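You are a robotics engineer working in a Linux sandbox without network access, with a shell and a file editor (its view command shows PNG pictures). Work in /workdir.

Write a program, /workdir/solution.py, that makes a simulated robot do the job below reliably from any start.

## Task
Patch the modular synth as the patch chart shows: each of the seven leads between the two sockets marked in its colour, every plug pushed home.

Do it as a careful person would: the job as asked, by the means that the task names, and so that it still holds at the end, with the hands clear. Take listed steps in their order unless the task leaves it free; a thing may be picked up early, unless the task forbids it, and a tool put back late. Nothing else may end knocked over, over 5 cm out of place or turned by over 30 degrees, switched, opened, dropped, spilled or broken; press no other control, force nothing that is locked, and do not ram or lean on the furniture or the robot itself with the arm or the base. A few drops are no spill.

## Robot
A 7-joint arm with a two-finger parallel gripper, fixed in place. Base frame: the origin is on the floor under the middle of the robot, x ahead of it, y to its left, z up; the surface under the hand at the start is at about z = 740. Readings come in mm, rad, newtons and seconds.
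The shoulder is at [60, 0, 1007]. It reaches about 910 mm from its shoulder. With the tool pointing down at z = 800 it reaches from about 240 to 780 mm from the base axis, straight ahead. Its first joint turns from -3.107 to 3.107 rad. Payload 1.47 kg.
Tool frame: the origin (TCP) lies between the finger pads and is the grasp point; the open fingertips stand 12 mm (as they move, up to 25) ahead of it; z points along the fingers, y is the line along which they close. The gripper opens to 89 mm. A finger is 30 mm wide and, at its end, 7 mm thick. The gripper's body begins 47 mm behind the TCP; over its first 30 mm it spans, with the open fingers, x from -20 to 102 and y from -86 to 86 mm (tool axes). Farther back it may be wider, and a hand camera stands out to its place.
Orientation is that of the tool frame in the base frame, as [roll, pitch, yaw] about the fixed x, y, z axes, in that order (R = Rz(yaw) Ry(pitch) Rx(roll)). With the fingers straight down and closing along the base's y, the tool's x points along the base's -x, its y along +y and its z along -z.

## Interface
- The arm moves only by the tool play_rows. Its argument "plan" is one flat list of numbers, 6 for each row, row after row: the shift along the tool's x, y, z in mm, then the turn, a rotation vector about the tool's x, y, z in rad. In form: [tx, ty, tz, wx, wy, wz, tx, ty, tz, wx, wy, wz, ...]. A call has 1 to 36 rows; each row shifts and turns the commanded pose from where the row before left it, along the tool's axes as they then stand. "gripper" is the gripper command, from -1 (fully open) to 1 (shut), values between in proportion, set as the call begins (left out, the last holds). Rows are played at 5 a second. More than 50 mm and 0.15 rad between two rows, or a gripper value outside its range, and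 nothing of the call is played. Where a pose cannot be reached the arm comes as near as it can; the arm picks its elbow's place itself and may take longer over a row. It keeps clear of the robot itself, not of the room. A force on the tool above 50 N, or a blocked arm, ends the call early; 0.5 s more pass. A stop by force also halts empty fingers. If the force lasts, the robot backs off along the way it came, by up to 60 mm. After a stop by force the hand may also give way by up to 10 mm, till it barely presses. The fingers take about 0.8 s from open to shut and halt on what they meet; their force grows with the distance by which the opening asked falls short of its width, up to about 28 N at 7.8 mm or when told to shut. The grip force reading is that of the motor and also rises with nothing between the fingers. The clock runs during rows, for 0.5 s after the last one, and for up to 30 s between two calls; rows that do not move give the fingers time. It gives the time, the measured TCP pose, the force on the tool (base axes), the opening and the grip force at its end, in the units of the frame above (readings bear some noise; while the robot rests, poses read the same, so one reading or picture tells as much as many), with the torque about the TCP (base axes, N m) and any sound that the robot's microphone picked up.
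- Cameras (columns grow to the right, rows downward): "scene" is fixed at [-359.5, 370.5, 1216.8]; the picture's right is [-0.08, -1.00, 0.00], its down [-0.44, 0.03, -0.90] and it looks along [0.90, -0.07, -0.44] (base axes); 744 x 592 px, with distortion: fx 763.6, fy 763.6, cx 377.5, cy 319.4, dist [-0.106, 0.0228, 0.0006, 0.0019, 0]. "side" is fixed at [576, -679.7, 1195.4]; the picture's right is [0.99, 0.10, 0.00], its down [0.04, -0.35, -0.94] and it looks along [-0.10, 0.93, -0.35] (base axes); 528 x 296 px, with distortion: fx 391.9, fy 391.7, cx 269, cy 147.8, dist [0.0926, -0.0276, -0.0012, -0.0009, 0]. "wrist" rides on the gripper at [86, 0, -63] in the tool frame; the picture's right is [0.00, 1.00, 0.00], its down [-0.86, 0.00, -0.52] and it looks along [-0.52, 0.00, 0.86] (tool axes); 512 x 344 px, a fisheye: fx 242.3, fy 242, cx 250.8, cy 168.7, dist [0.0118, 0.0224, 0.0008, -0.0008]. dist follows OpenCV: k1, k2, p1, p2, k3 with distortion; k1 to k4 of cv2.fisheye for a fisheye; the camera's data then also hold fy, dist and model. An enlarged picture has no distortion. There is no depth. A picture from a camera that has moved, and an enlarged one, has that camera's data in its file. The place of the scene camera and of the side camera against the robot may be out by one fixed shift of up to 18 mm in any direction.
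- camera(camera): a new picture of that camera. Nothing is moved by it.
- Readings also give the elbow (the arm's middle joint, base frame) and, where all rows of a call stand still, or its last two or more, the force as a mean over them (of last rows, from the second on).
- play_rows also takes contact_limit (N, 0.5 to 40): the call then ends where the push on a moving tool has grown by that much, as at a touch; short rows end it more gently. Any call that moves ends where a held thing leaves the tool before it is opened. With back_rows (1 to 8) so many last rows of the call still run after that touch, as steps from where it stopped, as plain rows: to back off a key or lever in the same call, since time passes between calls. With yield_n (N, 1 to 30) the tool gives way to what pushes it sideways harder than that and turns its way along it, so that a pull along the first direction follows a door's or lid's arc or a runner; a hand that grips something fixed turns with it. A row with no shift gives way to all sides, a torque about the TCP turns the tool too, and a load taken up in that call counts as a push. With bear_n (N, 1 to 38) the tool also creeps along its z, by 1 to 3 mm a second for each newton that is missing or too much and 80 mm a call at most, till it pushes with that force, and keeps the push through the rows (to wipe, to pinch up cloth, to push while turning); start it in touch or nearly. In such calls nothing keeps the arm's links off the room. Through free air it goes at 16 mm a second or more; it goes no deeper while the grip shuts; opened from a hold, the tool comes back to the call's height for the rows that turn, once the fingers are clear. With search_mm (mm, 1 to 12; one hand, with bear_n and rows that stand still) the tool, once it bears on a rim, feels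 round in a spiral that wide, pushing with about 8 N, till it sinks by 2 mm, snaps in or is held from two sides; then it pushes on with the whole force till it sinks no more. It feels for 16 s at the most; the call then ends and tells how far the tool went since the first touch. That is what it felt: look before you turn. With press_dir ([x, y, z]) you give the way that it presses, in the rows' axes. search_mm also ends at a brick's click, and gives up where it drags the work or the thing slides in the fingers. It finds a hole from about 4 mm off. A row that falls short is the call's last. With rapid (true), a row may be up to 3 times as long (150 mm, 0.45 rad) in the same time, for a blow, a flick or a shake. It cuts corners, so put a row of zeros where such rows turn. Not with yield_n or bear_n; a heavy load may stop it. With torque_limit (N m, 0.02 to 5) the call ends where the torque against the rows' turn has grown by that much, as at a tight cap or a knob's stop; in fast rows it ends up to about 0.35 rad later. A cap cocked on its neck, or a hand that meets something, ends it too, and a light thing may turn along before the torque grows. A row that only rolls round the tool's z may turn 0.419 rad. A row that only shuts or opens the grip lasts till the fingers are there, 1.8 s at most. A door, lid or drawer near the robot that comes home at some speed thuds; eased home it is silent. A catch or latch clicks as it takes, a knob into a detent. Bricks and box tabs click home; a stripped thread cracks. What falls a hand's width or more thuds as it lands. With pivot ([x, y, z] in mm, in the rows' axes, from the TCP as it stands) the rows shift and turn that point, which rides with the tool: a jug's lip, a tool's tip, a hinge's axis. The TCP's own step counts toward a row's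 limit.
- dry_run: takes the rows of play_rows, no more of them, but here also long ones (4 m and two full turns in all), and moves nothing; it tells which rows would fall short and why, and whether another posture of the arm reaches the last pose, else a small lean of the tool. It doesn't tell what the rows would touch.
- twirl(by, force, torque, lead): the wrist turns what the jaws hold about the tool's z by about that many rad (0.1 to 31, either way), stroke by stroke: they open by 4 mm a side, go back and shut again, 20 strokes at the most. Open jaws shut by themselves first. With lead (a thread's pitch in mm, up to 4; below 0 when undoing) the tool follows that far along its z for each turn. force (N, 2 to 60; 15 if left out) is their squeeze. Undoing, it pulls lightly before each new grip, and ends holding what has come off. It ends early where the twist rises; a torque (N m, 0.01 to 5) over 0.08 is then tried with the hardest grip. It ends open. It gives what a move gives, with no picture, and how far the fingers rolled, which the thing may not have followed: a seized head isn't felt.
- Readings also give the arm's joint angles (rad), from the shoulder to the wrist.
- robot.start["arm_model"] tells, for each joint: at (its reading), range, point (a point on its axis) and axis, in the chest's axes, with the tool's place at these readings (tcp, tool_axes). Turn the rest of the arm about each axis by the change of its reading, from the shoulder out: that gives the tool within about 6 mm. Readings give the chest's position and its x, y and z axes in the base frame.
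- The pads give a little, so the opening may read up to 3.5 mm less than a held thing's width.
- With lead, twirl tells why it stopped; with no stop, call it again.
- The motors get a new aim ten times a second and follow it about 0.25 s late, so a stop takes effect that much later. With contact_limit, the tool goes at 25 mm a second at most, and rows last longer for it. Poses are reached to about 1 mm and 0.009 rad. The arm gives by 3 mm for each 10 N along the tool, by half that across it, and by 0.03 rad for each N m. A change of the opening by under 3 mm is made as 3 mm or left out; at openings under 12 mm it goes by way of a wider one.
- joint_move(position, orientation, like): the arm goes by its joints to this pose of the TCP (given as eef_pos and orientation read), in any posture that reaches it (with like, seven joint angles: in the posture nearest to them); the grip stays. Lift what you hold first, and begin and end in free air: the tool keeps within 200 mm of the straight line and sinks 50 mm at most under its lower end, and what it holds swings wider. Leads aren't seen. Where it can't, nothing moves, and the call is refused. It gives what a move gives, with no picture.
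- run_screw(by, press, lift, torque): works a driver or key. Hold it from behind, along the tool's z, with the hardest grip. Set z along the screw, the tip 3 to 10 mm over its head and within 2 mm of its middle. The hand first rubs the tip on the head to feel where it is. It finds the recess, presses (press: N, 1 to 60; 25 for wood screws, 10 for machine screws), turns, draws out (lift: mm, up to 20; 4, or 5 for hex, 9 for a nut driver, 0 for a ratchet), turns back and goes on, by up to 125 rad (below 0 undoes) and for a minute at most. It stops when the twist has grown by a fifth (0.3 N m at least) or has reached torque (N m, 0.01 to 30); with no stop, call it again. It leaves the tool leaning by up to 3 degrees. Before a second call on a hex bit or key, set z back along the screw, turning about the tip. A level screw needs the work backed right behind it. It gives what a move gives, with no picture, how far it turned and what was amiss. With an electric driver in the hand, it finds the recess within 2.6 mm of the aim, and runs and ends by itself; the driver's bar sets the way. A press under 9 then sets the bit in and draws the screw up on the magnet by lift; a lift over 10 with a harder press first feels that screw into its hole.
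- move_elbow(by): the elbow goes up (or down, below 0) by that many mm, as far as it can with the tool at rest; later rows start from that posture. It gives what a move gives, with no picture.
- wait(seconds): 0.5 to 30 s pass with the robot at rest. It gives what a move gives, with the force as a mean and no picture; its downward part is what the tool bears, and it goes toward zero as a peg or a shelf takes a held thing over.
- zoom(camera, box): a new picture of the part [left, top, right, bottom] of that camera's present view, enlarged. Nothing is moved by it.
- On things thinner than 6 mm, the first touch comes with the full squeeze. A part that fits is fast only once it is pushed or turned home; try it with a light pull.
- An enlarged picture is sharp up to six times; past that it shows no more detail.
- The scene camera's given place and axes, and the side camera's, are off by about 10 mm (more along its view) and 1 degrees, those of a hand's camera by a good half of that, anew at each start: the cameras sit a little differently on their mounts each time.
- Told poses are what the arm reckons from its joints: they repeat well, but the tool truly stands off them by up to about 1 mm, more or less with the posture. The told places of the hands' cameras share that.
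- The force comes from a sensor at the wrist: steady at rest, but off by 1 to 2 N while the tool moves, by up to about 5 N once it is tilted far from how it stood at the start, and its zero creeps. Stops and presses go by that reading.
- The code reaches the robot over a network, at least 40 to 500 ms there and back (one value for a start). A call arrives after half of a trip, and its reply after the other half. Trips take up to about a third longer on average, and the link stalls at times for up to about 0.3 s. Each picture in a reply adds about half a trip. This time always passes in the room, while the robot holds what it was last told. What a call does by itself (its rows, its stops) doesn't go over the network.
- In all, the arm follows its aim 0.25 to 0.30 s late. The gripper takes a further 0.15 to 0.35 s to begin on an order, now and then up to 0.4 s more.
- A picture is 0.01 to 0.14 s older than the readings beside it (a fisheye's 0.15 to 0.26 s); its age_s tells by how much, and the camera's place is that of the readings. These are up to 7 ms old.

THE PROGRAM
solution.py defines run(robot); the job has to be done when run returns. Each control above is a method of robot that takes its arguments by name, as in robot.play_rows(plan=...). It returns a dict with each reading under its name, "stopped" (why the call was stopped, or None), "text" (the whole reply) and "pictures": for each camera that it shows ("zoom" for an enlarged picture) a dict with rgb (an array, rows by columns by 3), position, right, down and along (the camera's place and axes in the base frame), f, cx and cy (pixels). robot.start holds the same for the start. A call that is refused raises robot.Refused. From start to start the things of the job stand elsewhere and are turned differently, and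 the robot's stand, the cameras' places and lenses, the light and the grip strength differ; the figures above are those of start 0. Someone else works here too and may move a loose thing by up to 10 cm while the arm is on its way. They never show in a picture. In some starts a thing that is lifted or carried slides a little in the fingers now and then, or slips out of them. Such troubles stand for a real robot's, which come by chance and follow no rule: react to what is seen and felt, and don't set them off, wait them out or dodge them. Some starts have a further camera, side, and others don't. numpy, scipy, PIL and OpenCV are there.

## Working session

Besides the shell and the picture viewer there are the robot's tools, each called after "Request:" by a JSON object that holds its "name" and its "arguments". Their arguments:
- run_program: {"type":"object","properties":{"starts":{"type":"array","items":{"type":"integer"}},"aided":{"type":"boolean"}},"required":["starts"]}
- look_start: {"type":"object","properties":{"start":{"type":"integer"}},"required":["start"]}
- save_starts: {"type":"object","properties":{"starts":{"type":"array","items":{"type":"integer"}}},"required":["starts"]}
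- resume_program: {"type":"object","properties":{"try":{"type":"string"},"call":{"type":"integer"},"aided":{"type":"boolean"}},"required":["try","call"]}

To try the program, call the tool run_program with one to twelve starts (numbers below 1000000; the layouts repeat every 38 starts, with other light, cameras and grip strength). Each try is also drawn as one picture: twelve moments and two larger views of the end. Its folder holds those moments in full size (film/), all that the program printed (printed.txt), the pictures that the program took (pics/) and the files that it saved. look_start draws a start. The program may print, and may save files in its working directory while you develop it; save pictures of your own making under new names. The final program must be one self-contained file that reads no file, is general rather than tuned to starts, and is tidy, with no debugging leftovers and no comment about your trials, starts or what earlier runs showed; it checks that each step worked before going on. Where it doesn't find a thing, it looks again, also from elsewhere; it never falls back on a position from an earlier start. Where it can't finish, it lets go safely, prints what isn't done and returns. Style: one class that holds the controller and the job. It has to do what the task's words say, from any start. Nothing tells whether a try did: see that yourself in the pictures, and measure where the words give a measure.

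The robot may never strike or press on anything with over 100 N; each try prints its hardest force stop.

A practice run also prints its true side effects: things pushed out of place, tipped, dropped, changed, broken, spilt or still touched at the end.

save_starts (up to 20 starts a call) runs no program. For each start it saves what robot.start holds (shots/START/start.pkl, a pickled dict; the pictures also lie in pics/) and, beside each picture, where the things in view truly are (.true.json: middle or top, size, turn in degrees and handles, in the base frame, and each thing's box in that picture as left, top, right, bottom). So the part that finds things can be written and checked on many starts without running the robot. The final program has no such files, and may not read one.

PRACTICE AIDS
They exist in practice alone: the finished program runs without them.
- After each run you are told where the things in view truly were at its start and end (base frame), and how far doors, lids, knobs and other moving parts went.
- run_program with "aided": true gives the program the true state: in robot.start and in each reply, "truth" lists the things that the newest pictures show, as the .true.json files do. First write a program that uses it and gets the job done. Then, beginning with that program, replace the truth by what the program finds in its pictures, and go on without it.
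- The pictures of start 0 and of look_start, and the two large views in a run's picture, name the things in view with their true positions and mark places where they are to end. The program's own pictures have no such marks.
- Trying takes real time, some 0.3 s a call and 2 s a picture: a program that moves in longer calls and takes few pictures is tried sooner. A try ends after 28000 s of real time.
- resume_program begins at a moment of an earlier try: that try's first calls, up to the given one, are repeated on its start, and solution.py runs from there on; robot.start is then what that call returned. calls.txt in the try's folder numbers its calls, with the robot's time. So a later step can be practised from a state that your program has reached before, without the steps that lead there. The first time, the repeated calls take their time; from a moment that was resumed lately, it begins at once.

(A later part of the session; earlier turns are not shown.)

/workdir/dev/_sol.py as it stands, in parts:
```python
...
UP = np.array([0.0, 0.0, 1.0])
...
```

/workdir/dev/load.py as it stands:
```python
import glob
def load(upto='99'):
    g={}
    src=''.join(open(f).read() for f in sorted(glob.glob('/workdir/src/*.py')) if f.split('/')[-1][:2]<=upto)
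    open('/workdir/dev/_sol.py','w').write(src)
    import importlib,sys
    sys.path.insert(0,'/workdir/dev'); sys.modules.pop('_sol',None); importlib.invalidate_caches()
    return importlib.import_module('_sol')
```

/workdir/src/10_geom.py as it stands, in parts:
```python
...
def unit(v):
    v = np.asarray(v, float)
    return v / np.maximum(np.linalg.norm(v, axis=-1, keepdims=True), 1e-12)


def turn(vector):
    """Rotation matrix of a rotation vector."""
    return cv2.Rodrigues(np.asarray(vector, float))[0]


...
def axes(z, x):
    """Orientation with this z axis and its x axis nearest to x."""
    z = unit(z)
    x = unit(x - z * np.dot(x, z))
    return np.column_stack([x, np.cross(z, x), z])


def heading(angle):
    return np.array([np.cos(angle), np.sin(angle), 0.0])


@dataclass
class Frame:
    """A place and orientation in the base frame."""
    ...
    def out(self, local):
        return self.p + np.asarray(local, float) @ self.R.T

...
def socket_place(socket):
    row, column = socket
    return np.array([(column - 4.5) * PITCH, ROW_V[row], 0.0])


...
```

View /workdir/dev/out/m.png

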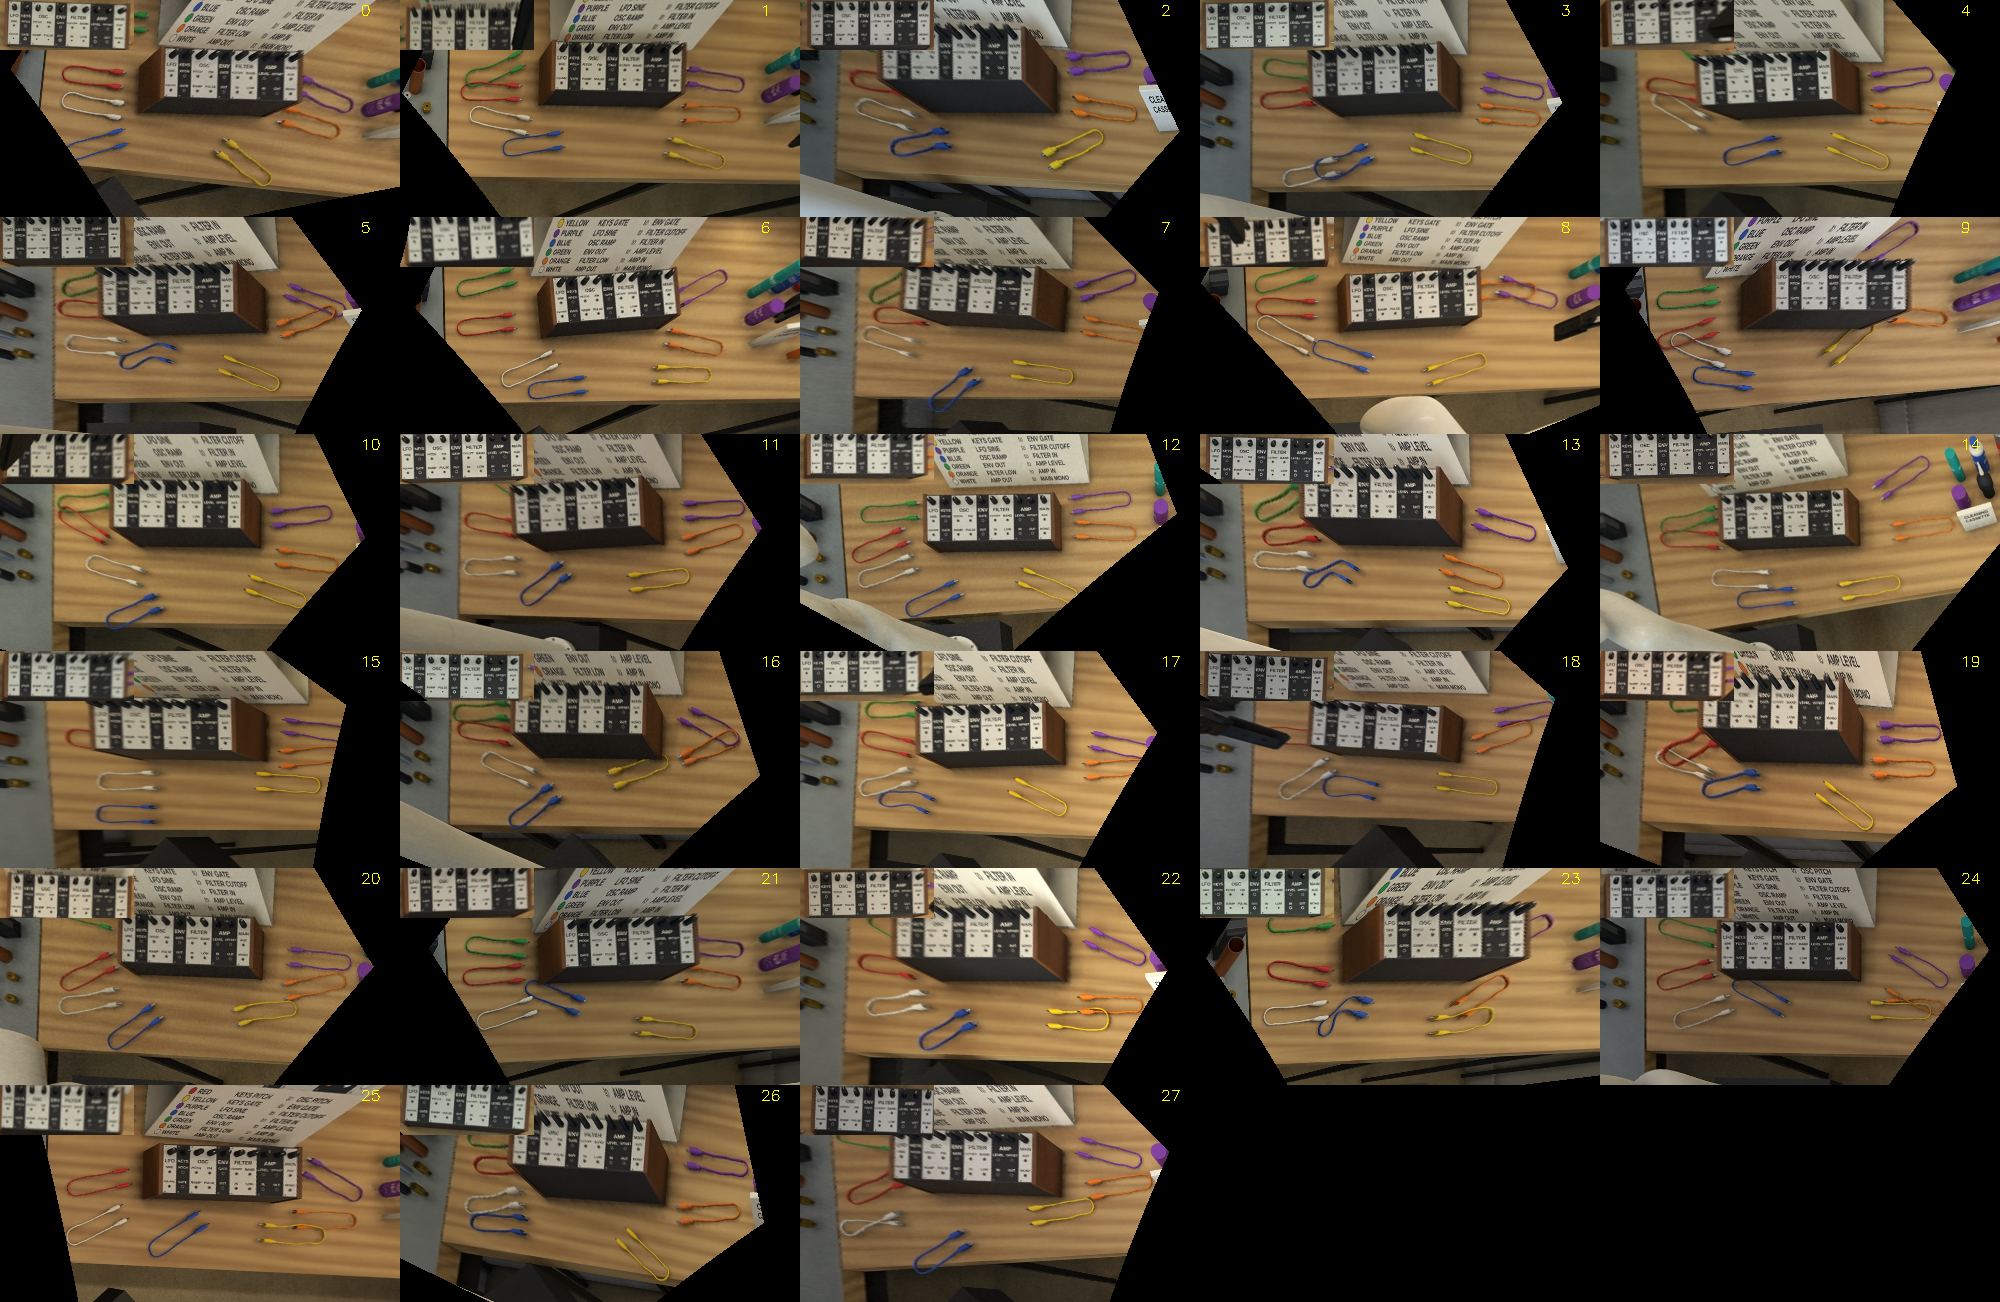

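```bash
cd /workdir; for r in 004 007 008 009 010; do echo == $r; sed -n '/^def run/,$p' runs/${r}_start0/solution.py | tail -n +2 | cut -c1-200 | head -30; cut -c1-260 runs/${r}_start0/printed.txt | head -40; done
```

```text
== 004
    b=B(robot); P=robot.start['pictures']
    u=np.array([0.7545,-0.6564,0]); v=np.array([0.6564,0.7545,0]); f1=np.array([395.8,288.5,789.5])
    a=np.array([-0.309,0.951,0]); c=np.array([442,67,745.]); th=np.radians(60)
    R0=frame(-UP,a)
    J(b.go([400,0,900],R0,gripper=0.5))
    J(b.go([400,0,775],R0))
    J(b.go([400,0,755],R0,step=2,contact_limit=3))
    J(b.go([400,0,800],R0))
    R=frame(a*np.sin(th)-UP*np.cos(th),UP)
    corner=c-6.5*a; corner[2]=740.5
    p=corner-R@[-15,0,25]
    J(b.go(p+UP*60,R))
    b.zoom('side',boxat(P['side'],p+UP*100-a*80,200),'a')
    b.cam('wrist','b')
    J(b.go(p+UP*8,R))
    J(b.go(p-UP*5,R,step=1,contact_limit=3))
    b.zoom('scene',boxat(P['scene'],p-a*70,150),'c')
    b.zoom('scene',boxat(P['scene'],c,50),'d')
    J(b.go(b.p+UP*0.8,R))
    J(b.grip(1,6))
    b.zoom('scene',boxat(P['scene'],c,50),'e')
    b.zoom('wrist',[190,140,310,260],'f')
    J(b.go(b.p+UP*80,R))
    b.zoom('scene',boxat(P['scene'],c+UP*80,50),'g')
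    b.zoom('wrist',[190,140,310,260],'h')
    Ri=frame(v*np.cos(th)-UP*np.sin(th),-v)
    s=f1+3*35*u+40*v
    print('sock',s)
    pi=s+UP*(17.5+14+15)+v*4.5-Ri@[-15,0,25]
    J(b.go(pi+UP*20-v*60,Ri,step=20,turn=0.1))
go [400.   0. 900.] err [-0.4 -0.1 -0.5] [ 5.25  0.02 -2.96] F [0.0, -0.1, -0.1] w 22.1 0.1 t 2.5 None
   q [0.206, -0.36, -0.204, 2.599, -0.086, 0.899, -1.815] [7.9, -22.0, 1299.0] [0.01, 0.0, 0.0] []
go [400.   0. 775.] err [ 1.  -1.3  0.1] [-6.17  2.82  0.03] F [-0.4, 0.0, 0.2] w 22.1 0.1 t 3.9 None
   q [0.229, -0.003, -0.23, 2.712, -0.019, 0.436, -1.871] [111.1, -0.1, 1299.9] [0.0, -0.06, -0.01] []
go [400.   0. 755.] err [ 0.5 -0.1 10.5] [-7.15 -0.65  0.04] F [0.0, 0.1, 0.7] w 22.1 0.1 t 6.3 stopped in row 8: the force on the tool changed by as much as was asked; the commanded pose now lies on the row's line, as far along as the tool got
   q [0.23, 0.03, -0.225, 2.717, 0.0, 0.396, -1.88] [121.1, 2.1, 1297.9] [-0.01, 0.02, 0.0] ["stopped in row 8: the force on the tool changed by as much as was asked; the commanded pose now lies on the row's line, as far along as the tool got"]
go [400.   0. 800.] err [-0.8 -0.4 -0.5] [ 2.39 -0.9   0.04] F [-0.4, 0.0, -0.1] w 22.1 0.0 t 7.3 None
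   q [0.22, -0.099, -0.229, 2.712, -0.04, 0.524, -1.857] [83.9, -6.9, 1304.0] [0.0, -0.03, 0.0] []
go [448.38  47.36 825.99] err [0.92 0.04 1.11] [ 3.88 -5.86  4.27] F [1.2, -0.2, -0.4] w 22.1 0.2 t 9.9 None
   q [-0.042, 0.476, -0.298, 2.073, 0.871, 1.536, -2.737] [238.0, -22.9, 1243.9] [0.01, 0.08, 0.11] []
go [448.38  47.36 773.99] err [ 0.02 -0.16 -0.39] [ 3.74  4.13 -0.11] F [1.2, -0.1, -0.5] w 22.1 0.0 t 12.0 None
   q [-0.065, 0.609, -0.267, 2.047, 0.908, 1.471, -2.808] [267.9, -26.9, 1218.1] [0.03, 0.09, 0.12] []
go [448.38  47.36 760.99] err [-0.58  0.44  4.81] [-5.89  4.76 -3.06] F [1.0, -0.2, 0.1] w 22.1 0.0 t 14.8 stopped in row 10: the force on the tool changed by as much as was asked; the commanded pose now lies on the row's line, as far along as the tool got
   q [-0.038, 0.627, -0.29, 2.046, 0.923, 1.464, -2.819] [272.1, -23.2, 1214.9] [0.02, 0.07, 0.1] ["stopped in row 10: the force on the tool changed by as much as was asked; the commanded pose now lies on the row's line, as far along as the tool got"]
go [447.8  47.8 766.6] err [ 0.1 -0.2  0.3] [ 3.39 -4.45 -2.14] F [1.3, 0.1, -0.3] w 22.1 0.1 t 16.8 None
   q [-0.042, 0.625, -0.288, 2.049, 0.927, 1.466, -2.833] [270.8, -24.0, 1215.1] [0.0, 0.1, 0.15] []
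grip 1 10.4 27.9 [1.3, 0.0, -0.4] 19.4
   q [-0.042, 0.625, -0.288, 2.049, 0.927, 1.466, -2.831] [270.8, -24.0, 1215.1] [0.02, 0.1, 0.14] ['mean force: [1.28, 0.02, -0.38]']
go [447.9  47.7 846.9] err [-0.2 -0.6  0.5] [-2.78  1.51  6.02] F [1.0, 0.2, -0.7] w 10.4 27.7 t 21.8 None
   q [-0.037, 0.426, -0.307, 2.08, 0.85, 1.559, -2.695] [225.9, -21.8, 1253.0] [0.02, 0.09, 0.11] []
sock [501.28 249.76 789.5 ]
go [448.12 188.65 870.15] err [ 0.08  1.35 -0.75] [ 1.94  0.14 -0.43] F [-0.6, 0.7, -1.9] w 10.4 27.5 t 28.5 None
   q [-1.494, 0.525, 1.698, 2.667, -0.944, 0.215, -2.986] [123.0, -136.9, 1264.2] [0.0, -0.14, -0.05] []
go [487.5  233.92 850.15] err [ 0.6  -1.52  0.85] [ 4.22  2.74 -2.42] F [-0.7, 1.0, -1.5] w 10.4 28.1 t 30.2 None
   q [-1.019, 0.557, 1.323, 2.459, -1.141, 0.225, -2.761] [189.8, -114.8, 1249.0] [-0.05, -0.14, -0.07] []
== 007
    b=B(robot); P=pickle.load(open('/workdir/shots/0/start.pkl','rb'))['pictures']
    u=np.array([0.7545,-0.6564,0]); v=np.array([0.6564,0.7545,0]); s=np.array([501.28,249.76,789.5])
    b.grip(0.6,5)
    T(b,'yellow')
    b.zoom('scene',boxat(P['scene'],s+UP*15,45),'j')
    rel(b,v*17+UP*9,3,1)
    b.grip(1,5)
    T(b,'yellow')
    b.zoom('scene',boxat(P['scene'],s+UP*15,45),'j')
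    for i in range(12):
        r=rel(b,[0,0,-1.5],1,1)
        if r['wrist_force'][2]>35: break
    T(b,'yellow')
    b.zoom('scene',boxat(P['scene'],s+UP*15,45),'j')
    b.zoom('wrist',[210,140,290,220],'l')
grip 0.6 17.9 0.1 [-0.6, 1.0, -1.5] 38.9
   T {'name': 'yellow patch plug', 'centre': [501.0, 253.0, 809.0], 'size': [10.0, 10.0, 50.0], 'yaw': 49.0, 'tilt': 2, 'foot_top_z': [784.0, 834.0]}
   T {'name': 'yellow patch plug', 'centre': [476.0, 152.0, 766.0], 'size': [10.0, 10.0, 50.0], 'yaw': 4.0, 'tilt': 47, 'foot_top_z': [744.0, 788.0]}
rel [11.16 12.83  9.  ] -> [11.8 12.7  9.2] [499.4 248.8 837.2] F [-0.7, 1.0, -1.8] [-0.01, -0.17, -0.07] w 17.9 41.5 []
grip 1 10.4 27.7 [-0.7, 1.0, -1.7] 43.7
   T {'name': 'yellow patch plug', 'centre': [501.0, 253.0, 809.0], 'size': [10.0, 10.0, 50.0], 'yaw': 49.0, 'tilt': 2, 'foot_top_z': [784.0, 834.0]}
   T {'name': 'yellow patch plug', 'centre': [476.0, 152.0, 766.0], 'size': [10.0, 10.0, 50.0], 'yaw': 4.0, 'tilt': 47, 'foot_top_z': [744.0, 788.0]}
rel [ 0.   0.  -1.5] -> [0. 0. 0.] [499.2 248.8 837. ] F [-1.3, 0.5, 1.2] [-0.04, -0.12, -0.08] w 10.4 45.9 []
rel [ 0.   0.  -1.5] -> [-0.1  0.1  0. ] [499.1 248.9 837. ] F [-2.7, -1.2, 6.4] [-0.08, -0.09, -0.08] w 10.4 47.1 []
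rel [ 0.   0.  -1.5] -> [ 0.   0.4 -0.1] [499.1 249.3 836.9] F [-3.7, -2.5, 11.1] [-0.13, -0.04, -0.07] w 9.9 48.4 []
rel [ 0.   0.  -1.5] -> [0.  0.3 0. ] [499.1 249.6 836.9] F [-4.4, -3.4, 13.5] [-0.13, -0.03, -0.07] w 9.9 49.6 []
rel [ 0.   0.  -1.5] -> [ 0.1  0.2 -0.1] [499.2 249.8 836.8] F [-5.1, -4.0, 16.0] [-0.12, -0.04, -0.07] w 9.9 50.8 []
rel [ 0.   0.  -1.5] -> [ 0.1  0.3 -0.2] [499.3 250.1 836.6] F [-6.2, -4.8, 20.9] [-0.12, -0.03, -0.08] w 9.9 52.1 []
rel [ 0.   0.  -1.5] -> [ 0.1  0.  -0.2] [499.4 250.1 836.4] F [-6.3, -4.2, 22.9] [-0.06, -0.03, -0.05] w 9.9 53.3 []
rel [ 0.   0.  -1.5] -> [0. 0. 0.] [499.4 250.1 836.4] F [-7.2, -5.2, 25.4] [-0.04, -0.05, -0.06] w 9.9 54.6 []
rel [ 0.   0.  -1.5] -> [ 0.   0.1 -0.8] [499.4 250.2 835.6] F [-7.5, -5.7, 28.8] [-0.04, -0.05, -0.06] w 9.9 55.9 []
rel [ 0.   0.  -1.5] -> [ 0.1  0.4 -1. ] [499.5 250.6 834.6] F [-7.9, -6.4, 31.4] [-0.03, -0.03, -0.08] w 9.9 57.1 []
rel [ 0.   0.  -1.5] -> [ 0.1  0.  -0.8] [499.6 250.6 833.8] F [-8.0, -6.5, 31.5] [-0.04, -0.05, -0.08] w 9.9 58.3 []
rel [ 0.   0.  -1.5] -> [ 0.   0.3 -1. ] [499.6 250.9 832.8] F [-6.2, -6.0, 31.6] [0.0, -0.09, -0.07] w 9.9 59.6 []
   T {'name': 'yellow patch plug', 'centre': [502.0, 253.0, 809.0], 'size': [10.0, 10.0, 50.0], 'yaw': 49.0, 'tilt': 4, 'foot_top_z': [783.0, 834.0]}
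   T {'name': 'yellow patch plug', 'centre': [476.0, 152.0, 766.0], 'size': [10.0, 10.0, 50.0], 'yaw': 4.0, 'tilt': 47, 'foot_top_z': [744.0, 788.0]}
== 008
    b=B(robot); P=pickle.load(open('/workdir/shots/0/start.pkl','rb'))['pictures']
    u=np.array([0.7545,-0.6564,0]); v=np.array([0.6564,0.7545,0]); s=np.array([501.28,249.76,789.5])
    F0=np.array([-0.7,1.0,-1.7])
    for i in range(4):
        r=rel(b,[0,0,0.8],1,1)
    T(b,'yellow')
    lat=np.zeros(3)
    for i in range(16):
        r=rel(b,lat+[0,0,-1.2],1,1)
        F=np.array(r['wrist_force'])-F0; lat=F*[1,1,0]*0.35
        if r['wrist_force'][2]>35: break
    T(b,'yellow')
    b.zoom('scene',boxat(P['scene'],s+UP*15,45),'j')
    b.zoom('wrist',[210,140,290,220],'l')
rel [0.  0.  0.8] -> [0.  0.  0.1] [499.  248.8 837.1] F [-0.4, 2.2, -5.5] [-0.01, -0.21, -0.09] w 10.4 45.7 []
rel [0.  0.  0.8] -> [0.1 0.1 0. ] [499.1 248.9 837.1] F [-1.6, 0.6, -6.0] [-0.02, -0.11, -0.06] w 10.4 46.9 []
rel [0.  0.  0.8] -> [0.  0.  2.2] [499.1 248.9 839.3] F [-2.1, -0.6, -7.4] [-0.09, -0.1, -0.08] w 10.4 48.1 []
rel [0.  0.  0.8] -> [0.1 0.4 1. ] [499.2 249.3 840.3] F [-1.4, -0.1, -7.3] [-0.06, -0.09, -0.06] w 10.4 49.4 []
   T {'name': 'yellow patch plug', 'centre': [501.0, 253.0, 812.0], 'size': [10.0, 10.0, 50.0], 'yaw': 49.0, 'tilt': 2, 'foot_top_z': [787.0, 837.0]}
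   T {'name': 'yellow patch plug', 'centre': [476.0, 152.0, 766.0], 'size': [10.0, 10.0, 50.0], 'yaw': 4.0, 'tilt': 47, 'foot_top_z': [744.0, 788.0]}
rel [ 0.   0.  -1.2] -> [0.  0.  0.1] [499.2 249.3 840.4] F [-1.8, -0.4, -3.5] [-0.09, -0.08, -0.08] w 9.9 51.1 []
rel [-0.39 -0.49 -1.2 ] -> [-0.1  0.  -0.1] [499.1 249.3 840.3] F [-1.4, -0.1, 0.7] [-0.06, -0.12, -0.07] w 9.9 52.4 []
rel [-0.24 -0.39 -1.2 ] -> [-0.1 -0.2  0. ] [499.  249.1 840.3] F [-1.3, 1.1, 2.6] [0.03, -0.11, -0.07] w 9.9 53.7 []
rel [-0.21  0.04 -1.2 ] -> [-0.2  0.  -0.1] [498.8 249.1 840.2] F [0.0, 1.5, 3.9] [0.02, -0.12, -0.05] w 9.9 55.0 []
rel [ 0.24  0.17 -1.2 ] -> [ 0.1 -0.1 -2.3] [498.9 249.  837.9] F [-2.4, -0.4, 5.3] [-0.07, -0.06, -0.08] w 9.9 56.2 []
rel [-0.59 -0.49 -1.2 ] -> [-0.2 -0.2 -0.2] [498.7 248.8 837.7] F [-1.2, 0.2, 6.3] [-0.04, -0.13, -0.08] w 9.9 57.4 []
rel [-0.17 -0.28 -1.2 ] -> [ 0.2  0.  -0.4] [498.9 248.8 837.3] F [-1.4, 0.0, 8.2] [-0.04, -0.11, -0.08] w 9.9 58.7 []
rel [-0.24 -0.35 -1.2 ] -> [-0.1 -0.1  0. ] [498.8 248.7 837.3] F [-0.8, 1.6, 8.1] [0.04, -0.15, -0.07] w 9.9 60.0 []
rel [-0.04  0.21 -1.2 ] -> [ 0.1  0.1 -0.5] [498.9 248.8 836.8] F [-2.0, -0.6, 11.0] [-0.04, -0.12, -0.07] w 9.9 61.2 []
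rel [-0.45 -0.56 -1.2 ] -> [-0.2 -0.1 -0.4] [498.7 248.7 836.4] F [-1.9, 0.5, 13.0] [-0.01, -0.1, -0.07] w 9.9 62.5 []
rel [-0.42 -0.17 -1.2 ] -> [-0.2  0.  -0.3] [498.5 248.7 836.1] F [-0.9, 0.3, 14.4] [0.02, -0.14, -0.06] w 9.9 63.8 []
rel [-0.07 -0.24 -1.2 ] -> [ 0.   0.2 -0.6] [498.5 248.9 835.5] F [-1.4, 0.0, 16.6] [-0.03, -0.13, -0.07] w 9.9 65.0 []
rel [-0.24 -0.35 -1.2 ] -> [-0.1 -0.1 -0.3] [498.4 248.8 835.2] F [-1.5, 0.8, 18.5] [0.03, -0.15, -0.07] w 9.9 66.3 []
rel [-0.28 -0.07 -1.2 ] -> [-0.2 -0.1 -2.3] [498.2 248.7 832.9] F [-0.3, 1.6, 15.1] [0.07, -0.18, -0.06] w 9.9 67.5 []
rel [ 0.14  0.21 -1.2 ] -> [ 0.1  0.1 -1.8] [498.3 248.8 831.1] F [-0.8, 0.2, 15.6] [0.02, -0.17, -0.04] w 9.9 68.8 ['heard: snap']
rel [-0.04 -0.28 -1.2 ] -> [-0.1 -0.1  0. ] [498.2 248.7 831.1] F [-0.7, 1.6, 16.7] [0.06, -0.18, -0.05] w 9.9 70.1 []
   T {'name': 'yellow patch plug', 'centre': [501.0, 253.0, 803.0], 'size': [10.0, 10.0, 50.0], 'yaw': 49.0, 'tilt': 1, 'foot_top_z': [778.0, 828.0]}
   T {'name': 'yellow patch plug', 'centre': [476.0, 152.0, 766.0], 'size': [10.0, 10.0, 50.0], 'yaw': 4.0, 'tilt': 47, 'foot_top_z': [744.0, 788.0]}
== 009
    b=B(robot); P=pickle.load(open('/workdir/shots/0/start.pkl','rb'))['pictures']
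    u=np.array([0.7545,-0.6564,0]); v=np.array([0.6564,0.7545,0]); s=np.array([501.28,249.76,789.5])
    R=b.R.copy()
    for n in (12,18,24):
        t=time.time()
        try: r=rel(b,[0,0,0],0,6,bear_n=n,yield_n=1,press_dir=list(b.R.T@-UP))
        except robot.Refused as e: print(e); break
        print(Rot.from_matrix(b.R@R.T).as_rotvec()*57.3,time.time()-t)
        if 'snap' in r['text']: print(r.keys()); break
    r=rel(b,[0,0,0],0,3,yield_n=1)
    T(b,'yellow')
    b.grip(0.6,1); print(b.p)
    rel(b,[0,0,14],1,0)
    b.grip(1,1)
    b.zoom('scene',boxat(P['scene'],s+UP*25,45),'j')
    b.grip(0.6,1)
    rel(b,[0,0,6],1,0)
    b.grip(1,1)
    b.zoom('scene',boxat(P['scene'],s+UP*25,45),'j')
    for i in range(6):
        r=rel(b,-v*1.2+[0,0,-4],1,1); 
        if r['wrist_force'][2]>35: break
    b.zoom('scene',boxat(P['scene'],s+UP*25,45),'j')
solution.py:48: RuntimeWarning: invalid value encountered in divide
  r=b.play([list(b.R.T@d/n)+[0,0,0]]*n+[[0]*6]*still,**k)
rel [0. 0. 0.] -> [ 0.1  0.5 -0.6] [499.1 249.3 836.4] F [-2.4, 0.1, 14.6] [0.04, -0.16, -0.08] w 9.9 45.7 []
[ 0.42 -0.56  0.19] 2.8215789794921875
rel [0. 0. 0.] -> [-0.5 -0.1 -0.7] [498.6 249.2 835.7] F [-1.4, 0.5, 18.4] [0.1, -0.17, -0.06] w 9.9 47.8 []
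[ 0.69 -0.86  0.16] 2.4066758155822754
rel [0. 0. 0.] -> [-0.3 -0.4 -5. ] [498.3 248.8 830.7] F [-3.1, -1.1, 27.4] [0.04, -0.18, -0.05] w 9.9 49.8 ['heard: snap']
[ 1.12 -1.42  0.07] 3.6283164024353027
dict_keys(['stopped', 'text', 't', 'eef_pos', 'orientation', 'wrist_force', 'mean force', 'ft_torque', 'gripper_width', 'grasp_force', 'joint angles', 'elbow', "joints allow a turn about the tool's z of", 'chest position', 'chest axes', 'heard', 'truth', 'pict
rel [0. 0. 0.] -> [-0.7 -0.7  0. ] [497.6 248.1 830.7] F [4.7, 6.2, -1.8] [0.14, -0.31, -0.07] w 9.9 51.3 []
   T {'name': 'yellow patch plug', 'centre': [500.0, 252.0, 803.0], 'size': [10.0, 10.0, 50.0], 'yaw': 49.0, 'tilt': 1, 'foot_top_z': [778.0, 828.0]}
   T {'name': 'yellow patch plug', 'centre': [476.0, 152.0, 766.0], 'size': [10.0, 10.0, 50.0], 'yaw': 4.0, 'tilt': 48, 'foot_top_z': [744.0, 788.0]}
grip 0.6 17.9 0.1 [-0.3, 1.1, -1.7] 53.9
[497.6 248.2 830.7]
rel [ 0.  0. 14.] -> [-1.9 -1.6 14. ] [495.7 246.6 844.7] F [-0.5, 1.0, -1.7] [-0.01, -0.14, -0.07] w 17.9 54.9 []
grip 1 6.4 27.3 [-0.2, 1.1, -1.7] 56.3
grip 0.6 17.9 0.1 [-0.4, 1.1, -1.7] 58.5
rel [0. 0. 6.] -> [-0.2  0.1  6.3] [495.5 246.8 850.8] F [-0.4, 0.9, -1.8] [0.01, -0.13, -0.05] w 17.9 59.6 []
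grip 1 5.1 26.7 [-0.3, 0.9, -1.9] 61.2
rel [-0.79 -0.91 -4.  ] -> [-0.1 -0.2 -0.1] [495.5 246.6 850.6] F [0.0, 1.3, 4.3] [0.03, -0.12, -0.07] w 5.1 63.0 []
rel [-0.79 -0.91 -4.  ] -> [ 0.2 -0.2 -0.1] [495.7 246.4 850.5] F [-1.6, 0.8, 13.2] [0.02, -0.12, -0.08] w 5.1 64.3 []
rel [-0.79 -0.91 -4.  ] -> [ 0.5  0.4 -0.5] [496.2 246.8 850. ] F [-0.9, 0.8, 20.7] [0.12, -0.18, -0.04] w 5.1 65.5 []
rel [-0.79 -0.91 -4.  ] -> [-0.3  0.1 -1.2] [495.9 246.9 848.8] F [0.4, 1.6, 25.0] [0.16, -0.29, -0.07] w 5.6 66.7 []
rel [-0.79 -0.91 -4.  ] -> [-0.4 -0.6 -4. ] [495.5 246.3 844.8] F [1.4, 3.2, 25.6] [0.21, -0.28, -0.06] w 6.4 67.9 []
rel [-0.79 -0.91 -4.  ] -> [-0.3 -0.4 -2.7] [495.2 245.9 842.1] F [2.9, 4.9, 26.1] [0.23, -0.33, -0.06] w 6.7 69.2 []
== 010
    b=B(robot); P=pickle.load(open('/workdir/shots/0/start.pkl','rb'))['pictures']
    u=np.array([0.7545,-0.6564,0]); v=np.array([0.6564,0.7545,0]); s=np.array([501.28,249.76,789.5])
    a=np.array([-0.309,0.951,0]); th=np.radians(60)
    def pics():
        b.zoom('scene',boxat(P['scene'],b.p-UP*90,230),'j'); b.zoom('side',boxat(P['side'],b.p-UP*60,330),'j')
    pics()
    J(b.go(b.p+UP*130,step=20)); pics()
    J(b.go(b.p+UP*130,step=20)); pics()
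    J(b.go(b.p,frame(-a*np.cos(th)-UP*np.sin(th),a),step=20,turn=0.08) if 0 else b.go(b.p-UP*50,frame(-a*np.cos(th)-UP*np.sin(th),a),step=20,turn=0.08)); pics()
go [447.6  47.  977.2] err [ 0.2  0.1 -0.4] [-0.79 -0.79 -0.86] F [1.2, -0.1, -0.7] w 10.4 27.7 t 24.9 None
   q [-0.049, 0.178, -0.316, 2.019, 0.789, 1.747, -2.464] [160.1, -21.1, 1286.9] [0.05, 0.1, 0.13] []
go [ 447.8   47.1 1106.8] err [0.1 0.5 0.5] [-0.31  0.96 -0.27] F [1.1, 0.0, -1.0] w 10.4 27.6 t 28.1 None
   q [-0.068, 0.059, -0.314, 1.808, 0.815, 1.976, -2.225] [126.1, -20.9, 1296.9] [0.06, 0.1, 0.1] []
go [ 447.9   47.6 1057.3] err [ 0.4 -0.3  0.2] [ 1.92 -0.83  0.84] F [0.3, -0.3, 0.0] w 10.4 27.9 t 33.8 None
   q [0.086, -0.326, 0.284, 2.175, -0.445, 1.328, -1.412] [12.9, 11.1, 1301.0] [0.08, 0.07, 0.0] []
```

```bash
cd /workdir; cat > src/15_arm.py <<'EOF'


# ---------------------------------------------------------------- the arm's kinematics

@dataclass
class Chain:
    """The joints of the arm; its methods take a stack of postures."""
    at: np.ndarray
    limits: np.ndarray
    points: np.ndarray
    spins: np.ndarray
    tool: Frame

    @classmethod
    def of(cls, start):
        model, chest = start["arm_model"], np.array(start["chest position"])
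        x, _, z = np.array(model["tool_axes"])
        return cls(np.array(model["at"]), np.array(model["range"]), np.array(model["point"]) + chest,
                   unit(model["axis"]), Frame(np.array(model["tcp"]) + chest, axes(z, x)))

    def forward(self, q):
        """Place and orientation of the tool, and a point and the axis of each joint."""
        R, shift = np.tile(np.eye(3), (len(q), 1, 1)), np.zeros((len(q), 3))
        points, spins = [], []
        for point, spin, angle in zip(self.points, self.spins, (q - self.at).T):
            points.append(R @ point + shift)
            spins.append(R @ spin)
            R = R @ Rotation.from_rotvec(angle[:, None] * spin).as_matrix()
            shift = points[-1] - R @ point
        return R @ self.tool.p + shift, R @ self.tool.R, np.stack(points, 1), np.stack(spins, 1)

    def strain(self, q):
        """How awkward postures are: near a joint's end, or with the elbow swung out; and its slope."""
        margin = np.array([0.6, 0.4, 0.4, 0.4, 0.6, 0.4, 0.6])
        over = q - np.clip(q, self.limits[:, 0] + margin, self.limits[:, 1] - margin)
        weight = np.array([0, 0.1, 0.15, 0, 0.1, 0, 0])
        return (6 * over ** 2 + weight * q ** 2).sum(1), 12 * over + 2 * weight * q

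    def solve(self, p, R, q, steps=30):
        """Easy postures near q that put the tool at these poses, and whether they do."""
        for step in range(steps + 1):
            at, facing, points, spins = self.forward(q)
            error = np.hstack([(p - at) / 300,
                               Rotation.from_matrix(R @ facing.transpose(0, 2, 1)).as_rotvec()])
            if step == steps:
                return q, np.linalg.norm(error, axis=1) < 0.004
            J = np.concatenate([np.cross(spins, at[:, None] - points) / 300, spins], 2)
            inverse = J @ np.linalg.inv(J.transpose(0, 2, 1) @ J + 2e-4 * np.eye(6))
            ease = -np.clip(0.3 * self.strain(q)[1], -0.25, 0.25) * (step < steps - 2)
            dq = ease + np.einsum("nij,nj->ni", inverse, error - np.einsum("nij,ni->nj", J, ease))
            dq /= np.maximum(1, np.abs(dq).max(1, keepdims=True) / 0.5)
            q = np.clip(q + dq, self.limits[:, 0] + 0.06, self.limits[:, 1] - 0.06)

    def postures(self, poses):
        """The easiest posture for each of these poses, and its strain (infinite if out of reach)."""
        p, R = np.array([pose.p for pose in poses]), np.array([pose.R for pose in poses])
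        bearing = np.arctan2(p[:, 1], p[:, 0] - self.points[0, 0])
        roll = wrapped(bearing - np.array([stance(r)[2] for r in R]))
        seeds = []
        for last in (roll, roll - 2 * np.pi * np.sign(roll)):
            seed = np.tile([0.0, 0.3, 0.0, 2.0, 0.0, 1.0, 0.0], (len(p), 1))
            seed[:, 0], seed[:, 6] = bearing, np.clip(last, -2.8, 2.8)
            seeds.append(seed)
        q, reached = self.solve(np.vstack([p, p]), np.vstack([R, R]), np.vstack(seeds))
        strain = np.where(reached, self.strain(q)[0], np.inf).reshape(2, -1)
        return q.reshape(2, -1, 7)[strain.argmin(0), np.arange(len(p))], strain.min(0)

    def follow(self, paths, q):
        """Postures along paths of equal length, from q on, and the worst strain of each path."""
        q = np.broadcast_to(q, (len(paths), 7))
        track, worst = [], np.zeros(len(paths))
        for poses in zip(*paths):
            q, reached = self.solve(np.array([pose.p for pose in poses]),
                                    np.array([pose.R for pose in poses]), q, 6)
            worst = np.maximum(worst, np.where(reached, self.strain(q)[0], np.inf))
            track.append(q)
        return np.stack(track, 1), worst
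EOF
python3 - <<'EOF'
import re
s=open('/workdir/src/10_geom.py').read()
s=s.replace('''@dataclass
class Frame:''','''def bearing_of(direction):
    return np.arctan2(direction[1], direction[0])


def wrapped(angle):
    return (angle + np.pi) % (2 * np.pi) - np.pi


def stance(R):
    """An orientation of the hand as its swing from pointing down (x, y) and its camera's heading."""
    side = np.cross(-UP, R[:, 2])
    swing = unit(side) * np.arctan2(np.linalg.norm(side), -R[2, 2])
    return np.array([swing[0], swing[1], bearing_of(turn(-swing) @ R[:, 0])])


def from_stance(values):
    return turn([values[0], values[1], 0.0]) @ axes(-UP, heading(values[2]))


def leaning(camera, lean):
    """Orientation with the camera at this heading and the fingers leaning that far toward it."""
    ahead = heading(camera)
    return axes(ahead * np.sin(lean) - UP * np.cos(lean), ahead)


@dataclass
class Frame:''')
open('/workdir/src/10_geom.py','w').write(s)
EOF
cat > dev/t_kin.py <<'EOF'
import sys,pickle,json,time; sys.path.insert(0,'dev'); sys.dont_write_bytecode=True
from load import load; S=load(); import numpy as np
np.set_printoptions(precision=2, suppress=True, linewidth=200)
C=pickle.load(open('dev/coarse.pkl','rb'))
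for s in (0,1,9,12,21,26):
    d=pickle.load(open(f'shots/{s}/start.pkl','rb')); ch=S.Chain.of(d); syn=S.Frame(*C[s])
    front=S.bearing_of(-syn.R[:,1])
    print('start',s)
    for sock in ((1,0),(1,4),(0,9)):
      for lean in (-30,-15,0):
        poses=[S.Frame(syn.out(S.socket_place(sock))+S.UP*45,S.leaning(front+np.radians(a),np.radians(lean))) for a in (-45,-30,-15,0,15,30,45)]
        t=time.time(); q,st=ch.postures(poses); print(sock,lean,st,q[3],round(time.time()-t,3))
    for sgn in (1,-1):
        poses=[S.Frame(syn.out([u,-110,-26]),S.leaning(S.bearing_of(syn.R[:,0]*sgn),np.radians(60))) for u in (-250,-150,-50,50,150,250)]
        q,st=ch.postures(poses); print('stage',sgn,st,q[3])
EOF
python3 dev/t_kin.py
```

```text
start 0
(1, 0) -30 [0.12 0.14 0.14 0.11 0.15 0.12 0.1 ] [ 0.66  0.09  0.29  2.56  1.01 -0.06  2.17] 0.011
(1, 0) -15 [0.02 0.01 0.79 1.33 0.04 0.01 0.02] [ 1.1   0.08 -0.31  2.46  0.14  0.34  2.92] 0.011
(1, 0) 0 [0.   0.21 1.16 1.51 0.37 0.01 0.  ] [ 1.22  0.21 -0.43  2.22  0.13  0.74  2.95] 0.011
(1, 4) -30 [0.12 0.07 0.06 0.12 0.11 0.09 0.07] [0.32 0.16 0.25 2.41 1.04 0.14 1.8 ] 0.01
(1, 4) -15 [0.01 0.47 0.6  0.02 0.02 0.02 0.02] [ 0.69  0.18 -0.19  2.31  0.32  0.42  2.48] 0.011
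(1, 4) 0 [0.13 0.86 0.99 0.17 0.01 0.01 0.01] [ 1.05  0.33 -0.56  2.08  0.25  0.8   2.59] 0.011
(0, 9) -30 [0.06 0.04 0.08 0.08 0.08 0.07 0.06] [-0.12  0.33  0.27  2.16  0.79  0.38  1.67] 0.011
(0, 9) -15 [0.31 0.15 0.02 0.02 0.03 0.03 0.03] [0.06 0.36 0.1  2.04 0.27 0.57 2.18] 0.01
(0, 9) 0 [0.76 0.46 0.09 0.02 0.02 0.02 0.02] [0.19 0.45 0.   1.83 0.   0.86 2.44] 0.011
stage 1 [0.18 0.65 1.02 1.11 1.   0.77] [ 0.75  0.38 -0.09  2.49 -1.63  0.97  2.83]
stage -1 [0.61 0.17 0.14 0.15 0.19  inf] [-0.52  0.94  0.58  1.64  0.17  1.51 -2.49]
start 1
(1, 0) -30 [0.07 0.07 0.04 0.13 0.04 0.06 0.07] [ 0.31  0.49  0.44  2.04 -0.83  0.18 -2.49] 0.011
(1, 0) -15 [0.03 0.03 0.1  0.53 0.11 0.03 0.03] [ 0.15  0.62  0.72  1.84 -0.66  0.64 -2.7 ] 0.01
(1, 0) 0 [0.04 0.06 0.26 1.1  0.29 0.07 0.04] [ 0.31  0.73  0.64  1.52 -0.48  1.04 -2.85] 0.01
(1, 4) -30 [0.07 0.04 0.11 0.05 0.06 0.07 0.07] [0.55 0.47 0.04 2.01 0.5  0.17 2.46] 0.01
(1, 4) -15 [0.03 0.09 0.44 0.14 0.04 0.04 0.04] [ 1.07  0.62 -0.59  1.76  0.62  0.67  2.51] 0.01
(1, 4) 0 [0.06 0.22 0.99 0.4  0.09 0.05 0.05] [ 1.    0.77 -0.6   1.44  0.47  1.07  2.67] 0.01
(0, 9) -30 [0.05 0.14 0.05 0.06 0.07 0.08 0.08] [0.02 0.56 0.27 1.86 0.43 0.31 2.2 ] 0.01
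(0, 9) -15 [0.11 0.56 0.15 0.04 0.05 0.05 0.06] [ 0.28  0.62 -0.02  1.64  0.22  0.67  2.46] 0.01
(0, 9) 0 [0.29 1.19 0.44 0.1  0.06 0.06 0.06] [ 0.54  0.81 -0.37  1.29  0.3   1.1   2.49] 0.01
stage 1 [0.13 0.14 0.17 0.21 0.26 0.3 ] [ 1.24  0.73 -0.56  2.03 -1.06  0.81  2.48]
stage -1 [0.17 0.14 0.13 0.15  inf  inf] [-0.07  1.05  0.22  1.27  0.56  1.6  -2.46]
start 9
(1, 0) -30 [0.08 0.1  0.13 0.14 0.07 0.14 0.13] [ 0.19  0.1  -0.15  2.5  -1.17  0.07 -1.83] 0.011
(1, 0) -15 [0.02 0.02 0.01 0.22  inf 0.23 0.01] [-0.18  0.11  0.33  2.42 -0.28  0.37 -2.64] 0.011
(1, 0) 0 [0.   0.   0.06 0.64  inf 0.65 0.06] [-0.29  0.23  0.46  2.19 -0.15  0.75 -2.77] 0.011
(1, 4) -30 [0.11 0.14 0.16 0.08 0.16 0.13 0.1 ] [-0.31  0.06  0.32  2.63  0.77 -0.1   2.46] 0.011
(1, 4) -15 [0.02 0.01 0.47  inf 0.17 0.01 0.02] [ 0.15  0.06 -0.29  2.5   0.07  0.33  2.99] 0.01
(1, 4) 0 [0.   0.13 0.95  inf 0.64 0.05 0.  ] [ 0.32  0.18 -0.47  2.25  0.12  0.73  2.99] 0.011
(0, 9) -30 [0.15 0.13 0.15 0.14 0.12 0.09 0.07] [-0.53  0.05  0.05  2.52  1.2   0.19  1.62] 0.01
(0, 9) -15 [0.04 1.44 0.85 0.01 0.02 0.02 0.02] [-0.57  0.07  0.02  2.46  0.29  0.39  2.44] 0.011
(0, 9) 0 [0.42 1.61 1.23 0.24 0.   0.   0.  ] [-0.16  0.18 -0.38  2.24  0.1   0.73  2.64] 0.011
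stage 1 [0.14 0.15 0.33 0.86 1.14 1.15] [ 0.55  0.39 -0.36  2.51 -1.06  1.03  2.8 ]
stage -1 [1.16 0.98 0.5  0.16 0.14 0.16] [-1.57  0.71  0.77  2.24  0.33  1.11 -2.49]
start 12
(1, 0) -30 [0.1  0.16 0.3  0.3  0.33 0.27 0.15] [-0.08 -0.2   0.47  2.91  1.11 -0.15  2.46] 0.01
(1, 0) -15 [0.02 0.02 0.03 0.21 0.16 0.03 0.02] [ 0.74 -0.32 -0.77  2.79 -0.64  0.38 -2.55] 0.01
(1, 0) 0 [0.   0.01 0.44 1.68 1.44 0.32 0.  ] [ 0.36 -0.14 -0.31  2.6  -0.07  0.67 -2.98] 0.01
(1, 4) -30 [0.17 0.29 0.23 0.28 0.17 0.11 0.09] [ 0.4  -0.28 -0.64  2.92  0.73 -0.09  2.19] 0.011
(1, 4) -15 [0.02 0.08 0.69 0.07 0.02 0.02 0.02] [-0.73 -0.22  0.45  2.77  0.46  0.36  2.49] 0.01
(1, 4) 0 [0.14 1.01  inf 0.93 0.11 0.   0.  ] [-0.53 -0.1   0.21  2.56  0.03  0.67  2.85] 0.011
(0, 9) -30 [0.18 0.21 0.16 0.12 0.09 0.07 0.05] [-0.77 -0.05 -0.04  2.61  1.11  0.39  1.38] 0.01
(0, 9) -15 [1.64 0.72 0.01 0.02 0.02 0.02 0.02] [-0.79 -0.03 -0.    2.55  0.41  0.45  2.04] 0.01
(0, 9) 0 [ inf 1.48 0.33 0.   0.   0.   0.  ] [-0.76  0.05  0.    2.39  0.    0.7   2.44] 0.01
stage 1 [0.25 1.01 1.73  inf 2.01 1.65] [-0.07  0.18  0.06  2.84 -1.47  1.07  2.99]
stage -1 [ inf 1.52 0.7  0.18 0.18 0.23] [-1.89  0.75  0.82  2.21  0.04  1.29 -2.51]
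start 21
(1, 0) -30 [0.07 0.1  0.12 0.14 0.06 0.13 0.13] [ 0.33  0.1  -0.15  2.49 -1.16  0.11 -1.77] 0.011
(1, 0) -15 [0.02 0.02 0.01 0.08 1.52 0.44 0.01] [-0.07  0.12  0.34  2.41 -0.32  0.39 -2.54] 0.011
(1, 0) 0 [0.   0.   0.03 0.43 1.58 0.85 0.11] [-0.19  0.24  0.47  2.18 -0.16  0.76 -2.71] 0.01
(1, 4) -30 [0.11 0.14 0.16 0.07 0.16 0.14 0.11] [ 0.06  0.05 -0.25  2.65 -0.8  -0.11 -2.46] 0.011
(1, 4) -15 [0.02 0.01 0.23  inf 0.43 0.01 0.02] [-0.26  0.04  0.23  2.51 -0.04  0.33 -2.99] 0.01
(1, 4) 0 [0.   0.06 0.74  inf 0.94 0.12 0.  ] [-0.49  0.16  0.46  2.27 -0.11  0.73 -2.99] 0.011
(0, 9) -30 [0.15 0.17 0.16 0.16 0.13 0.1  0.07] [-0.3   0.01 -0.05  2.57  1.26  0.16  1.63] 0.01
(0, 9) -15 [0.01 1.1  1.4  0.02 0.01 0.02 0.02] [-0.38  0.02 -0.06  2.52  0.28  0.37  2.51] 0.011
(0, 9) 0 [0.35 1.5  1.69 0.45 0.01 0.   0.  ] [-0.14  0.13 -0.29  2.3   0.06  0.72  2.72] 0.01
stage 1 [0.15 0.15 0.24 0.77 1.13 1.2 ] [ 0.74  0.41 -0.41  2.49 -0.95  1.04  2.78]
stage -1 [1.21 1.1  0.7  0.19 0.14 0.15] [-1.46  0.64  0.74  2.31  0.43  1.07 -2.55]
start 26
(1, 0) -30 [0.12 0.15 0.16 0.14 0.16 0.13 0.1 ] [ 0.82  0.06  0.21  2.59  1.15 -0.06  2.07] 0.011
(1, 0) -15 [0.02 0.01 0.85 1.63 0.06 0.01 0.02] [ 1.01  0.04 -0.16  2.51  0.09  0.33  2.98] 0.011
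(1, 0) 0 [0.   0.25 1.27 1.76 0.5  0.02 0.  ] [ 1.22  0.16 -0.36  2.27  0.08  0.73  2.99] 0.011
(1, 4) -30 [0.13 0.1  0.08 0.13 0.11 0.09 0.07] [0.45 0.12 0.18 2.46 1.12 0.15 1.74] 0.011
(1, 4) -15 [0.01 0.67 0.86 0.02 0.01 0.02 0.02] [ 0.74  0.14 -0.18  2.37  0.31  0.41  2.48] 0.011
(1, 4) 0 [0.17 1.03 1.17 0.23 0.01 0.01 0.01] [ 1.05  0.27 -0.5   2.14  0.19  0.77  2.63] 0.011
(0, 9) -30 [0.06 0.05 0.09 0.09 0.08 0.06 0.06] [-0.06  0.29  0.25  2.21  0.84  0.39  1.62] 0.011
(0, 9) -15 [0.37 0.15 0.02 0.02 0.02 0.03 0.03] [0.1  0.32 0.09 2.1  0.29 0.55 2.16] 0.012
(0, 9) 0 [0.83 0.46 0.08 0.02 0.02 0.02 0.02] [0.23 0.4  0.   1.9  0.   0.84 2.43] 0.01
stage 1 [0.21 0.74 1.13 1.22 1.09 0.84] [ 0.78  0.35 -0.06  2.54 -1.64  0.99  2.85]
stage -1 [0.77 0.23 0.15 0.15 0.19  inf] [-0.52  0.92  0.61  1.7   0.15  1.49 -2.49]
```

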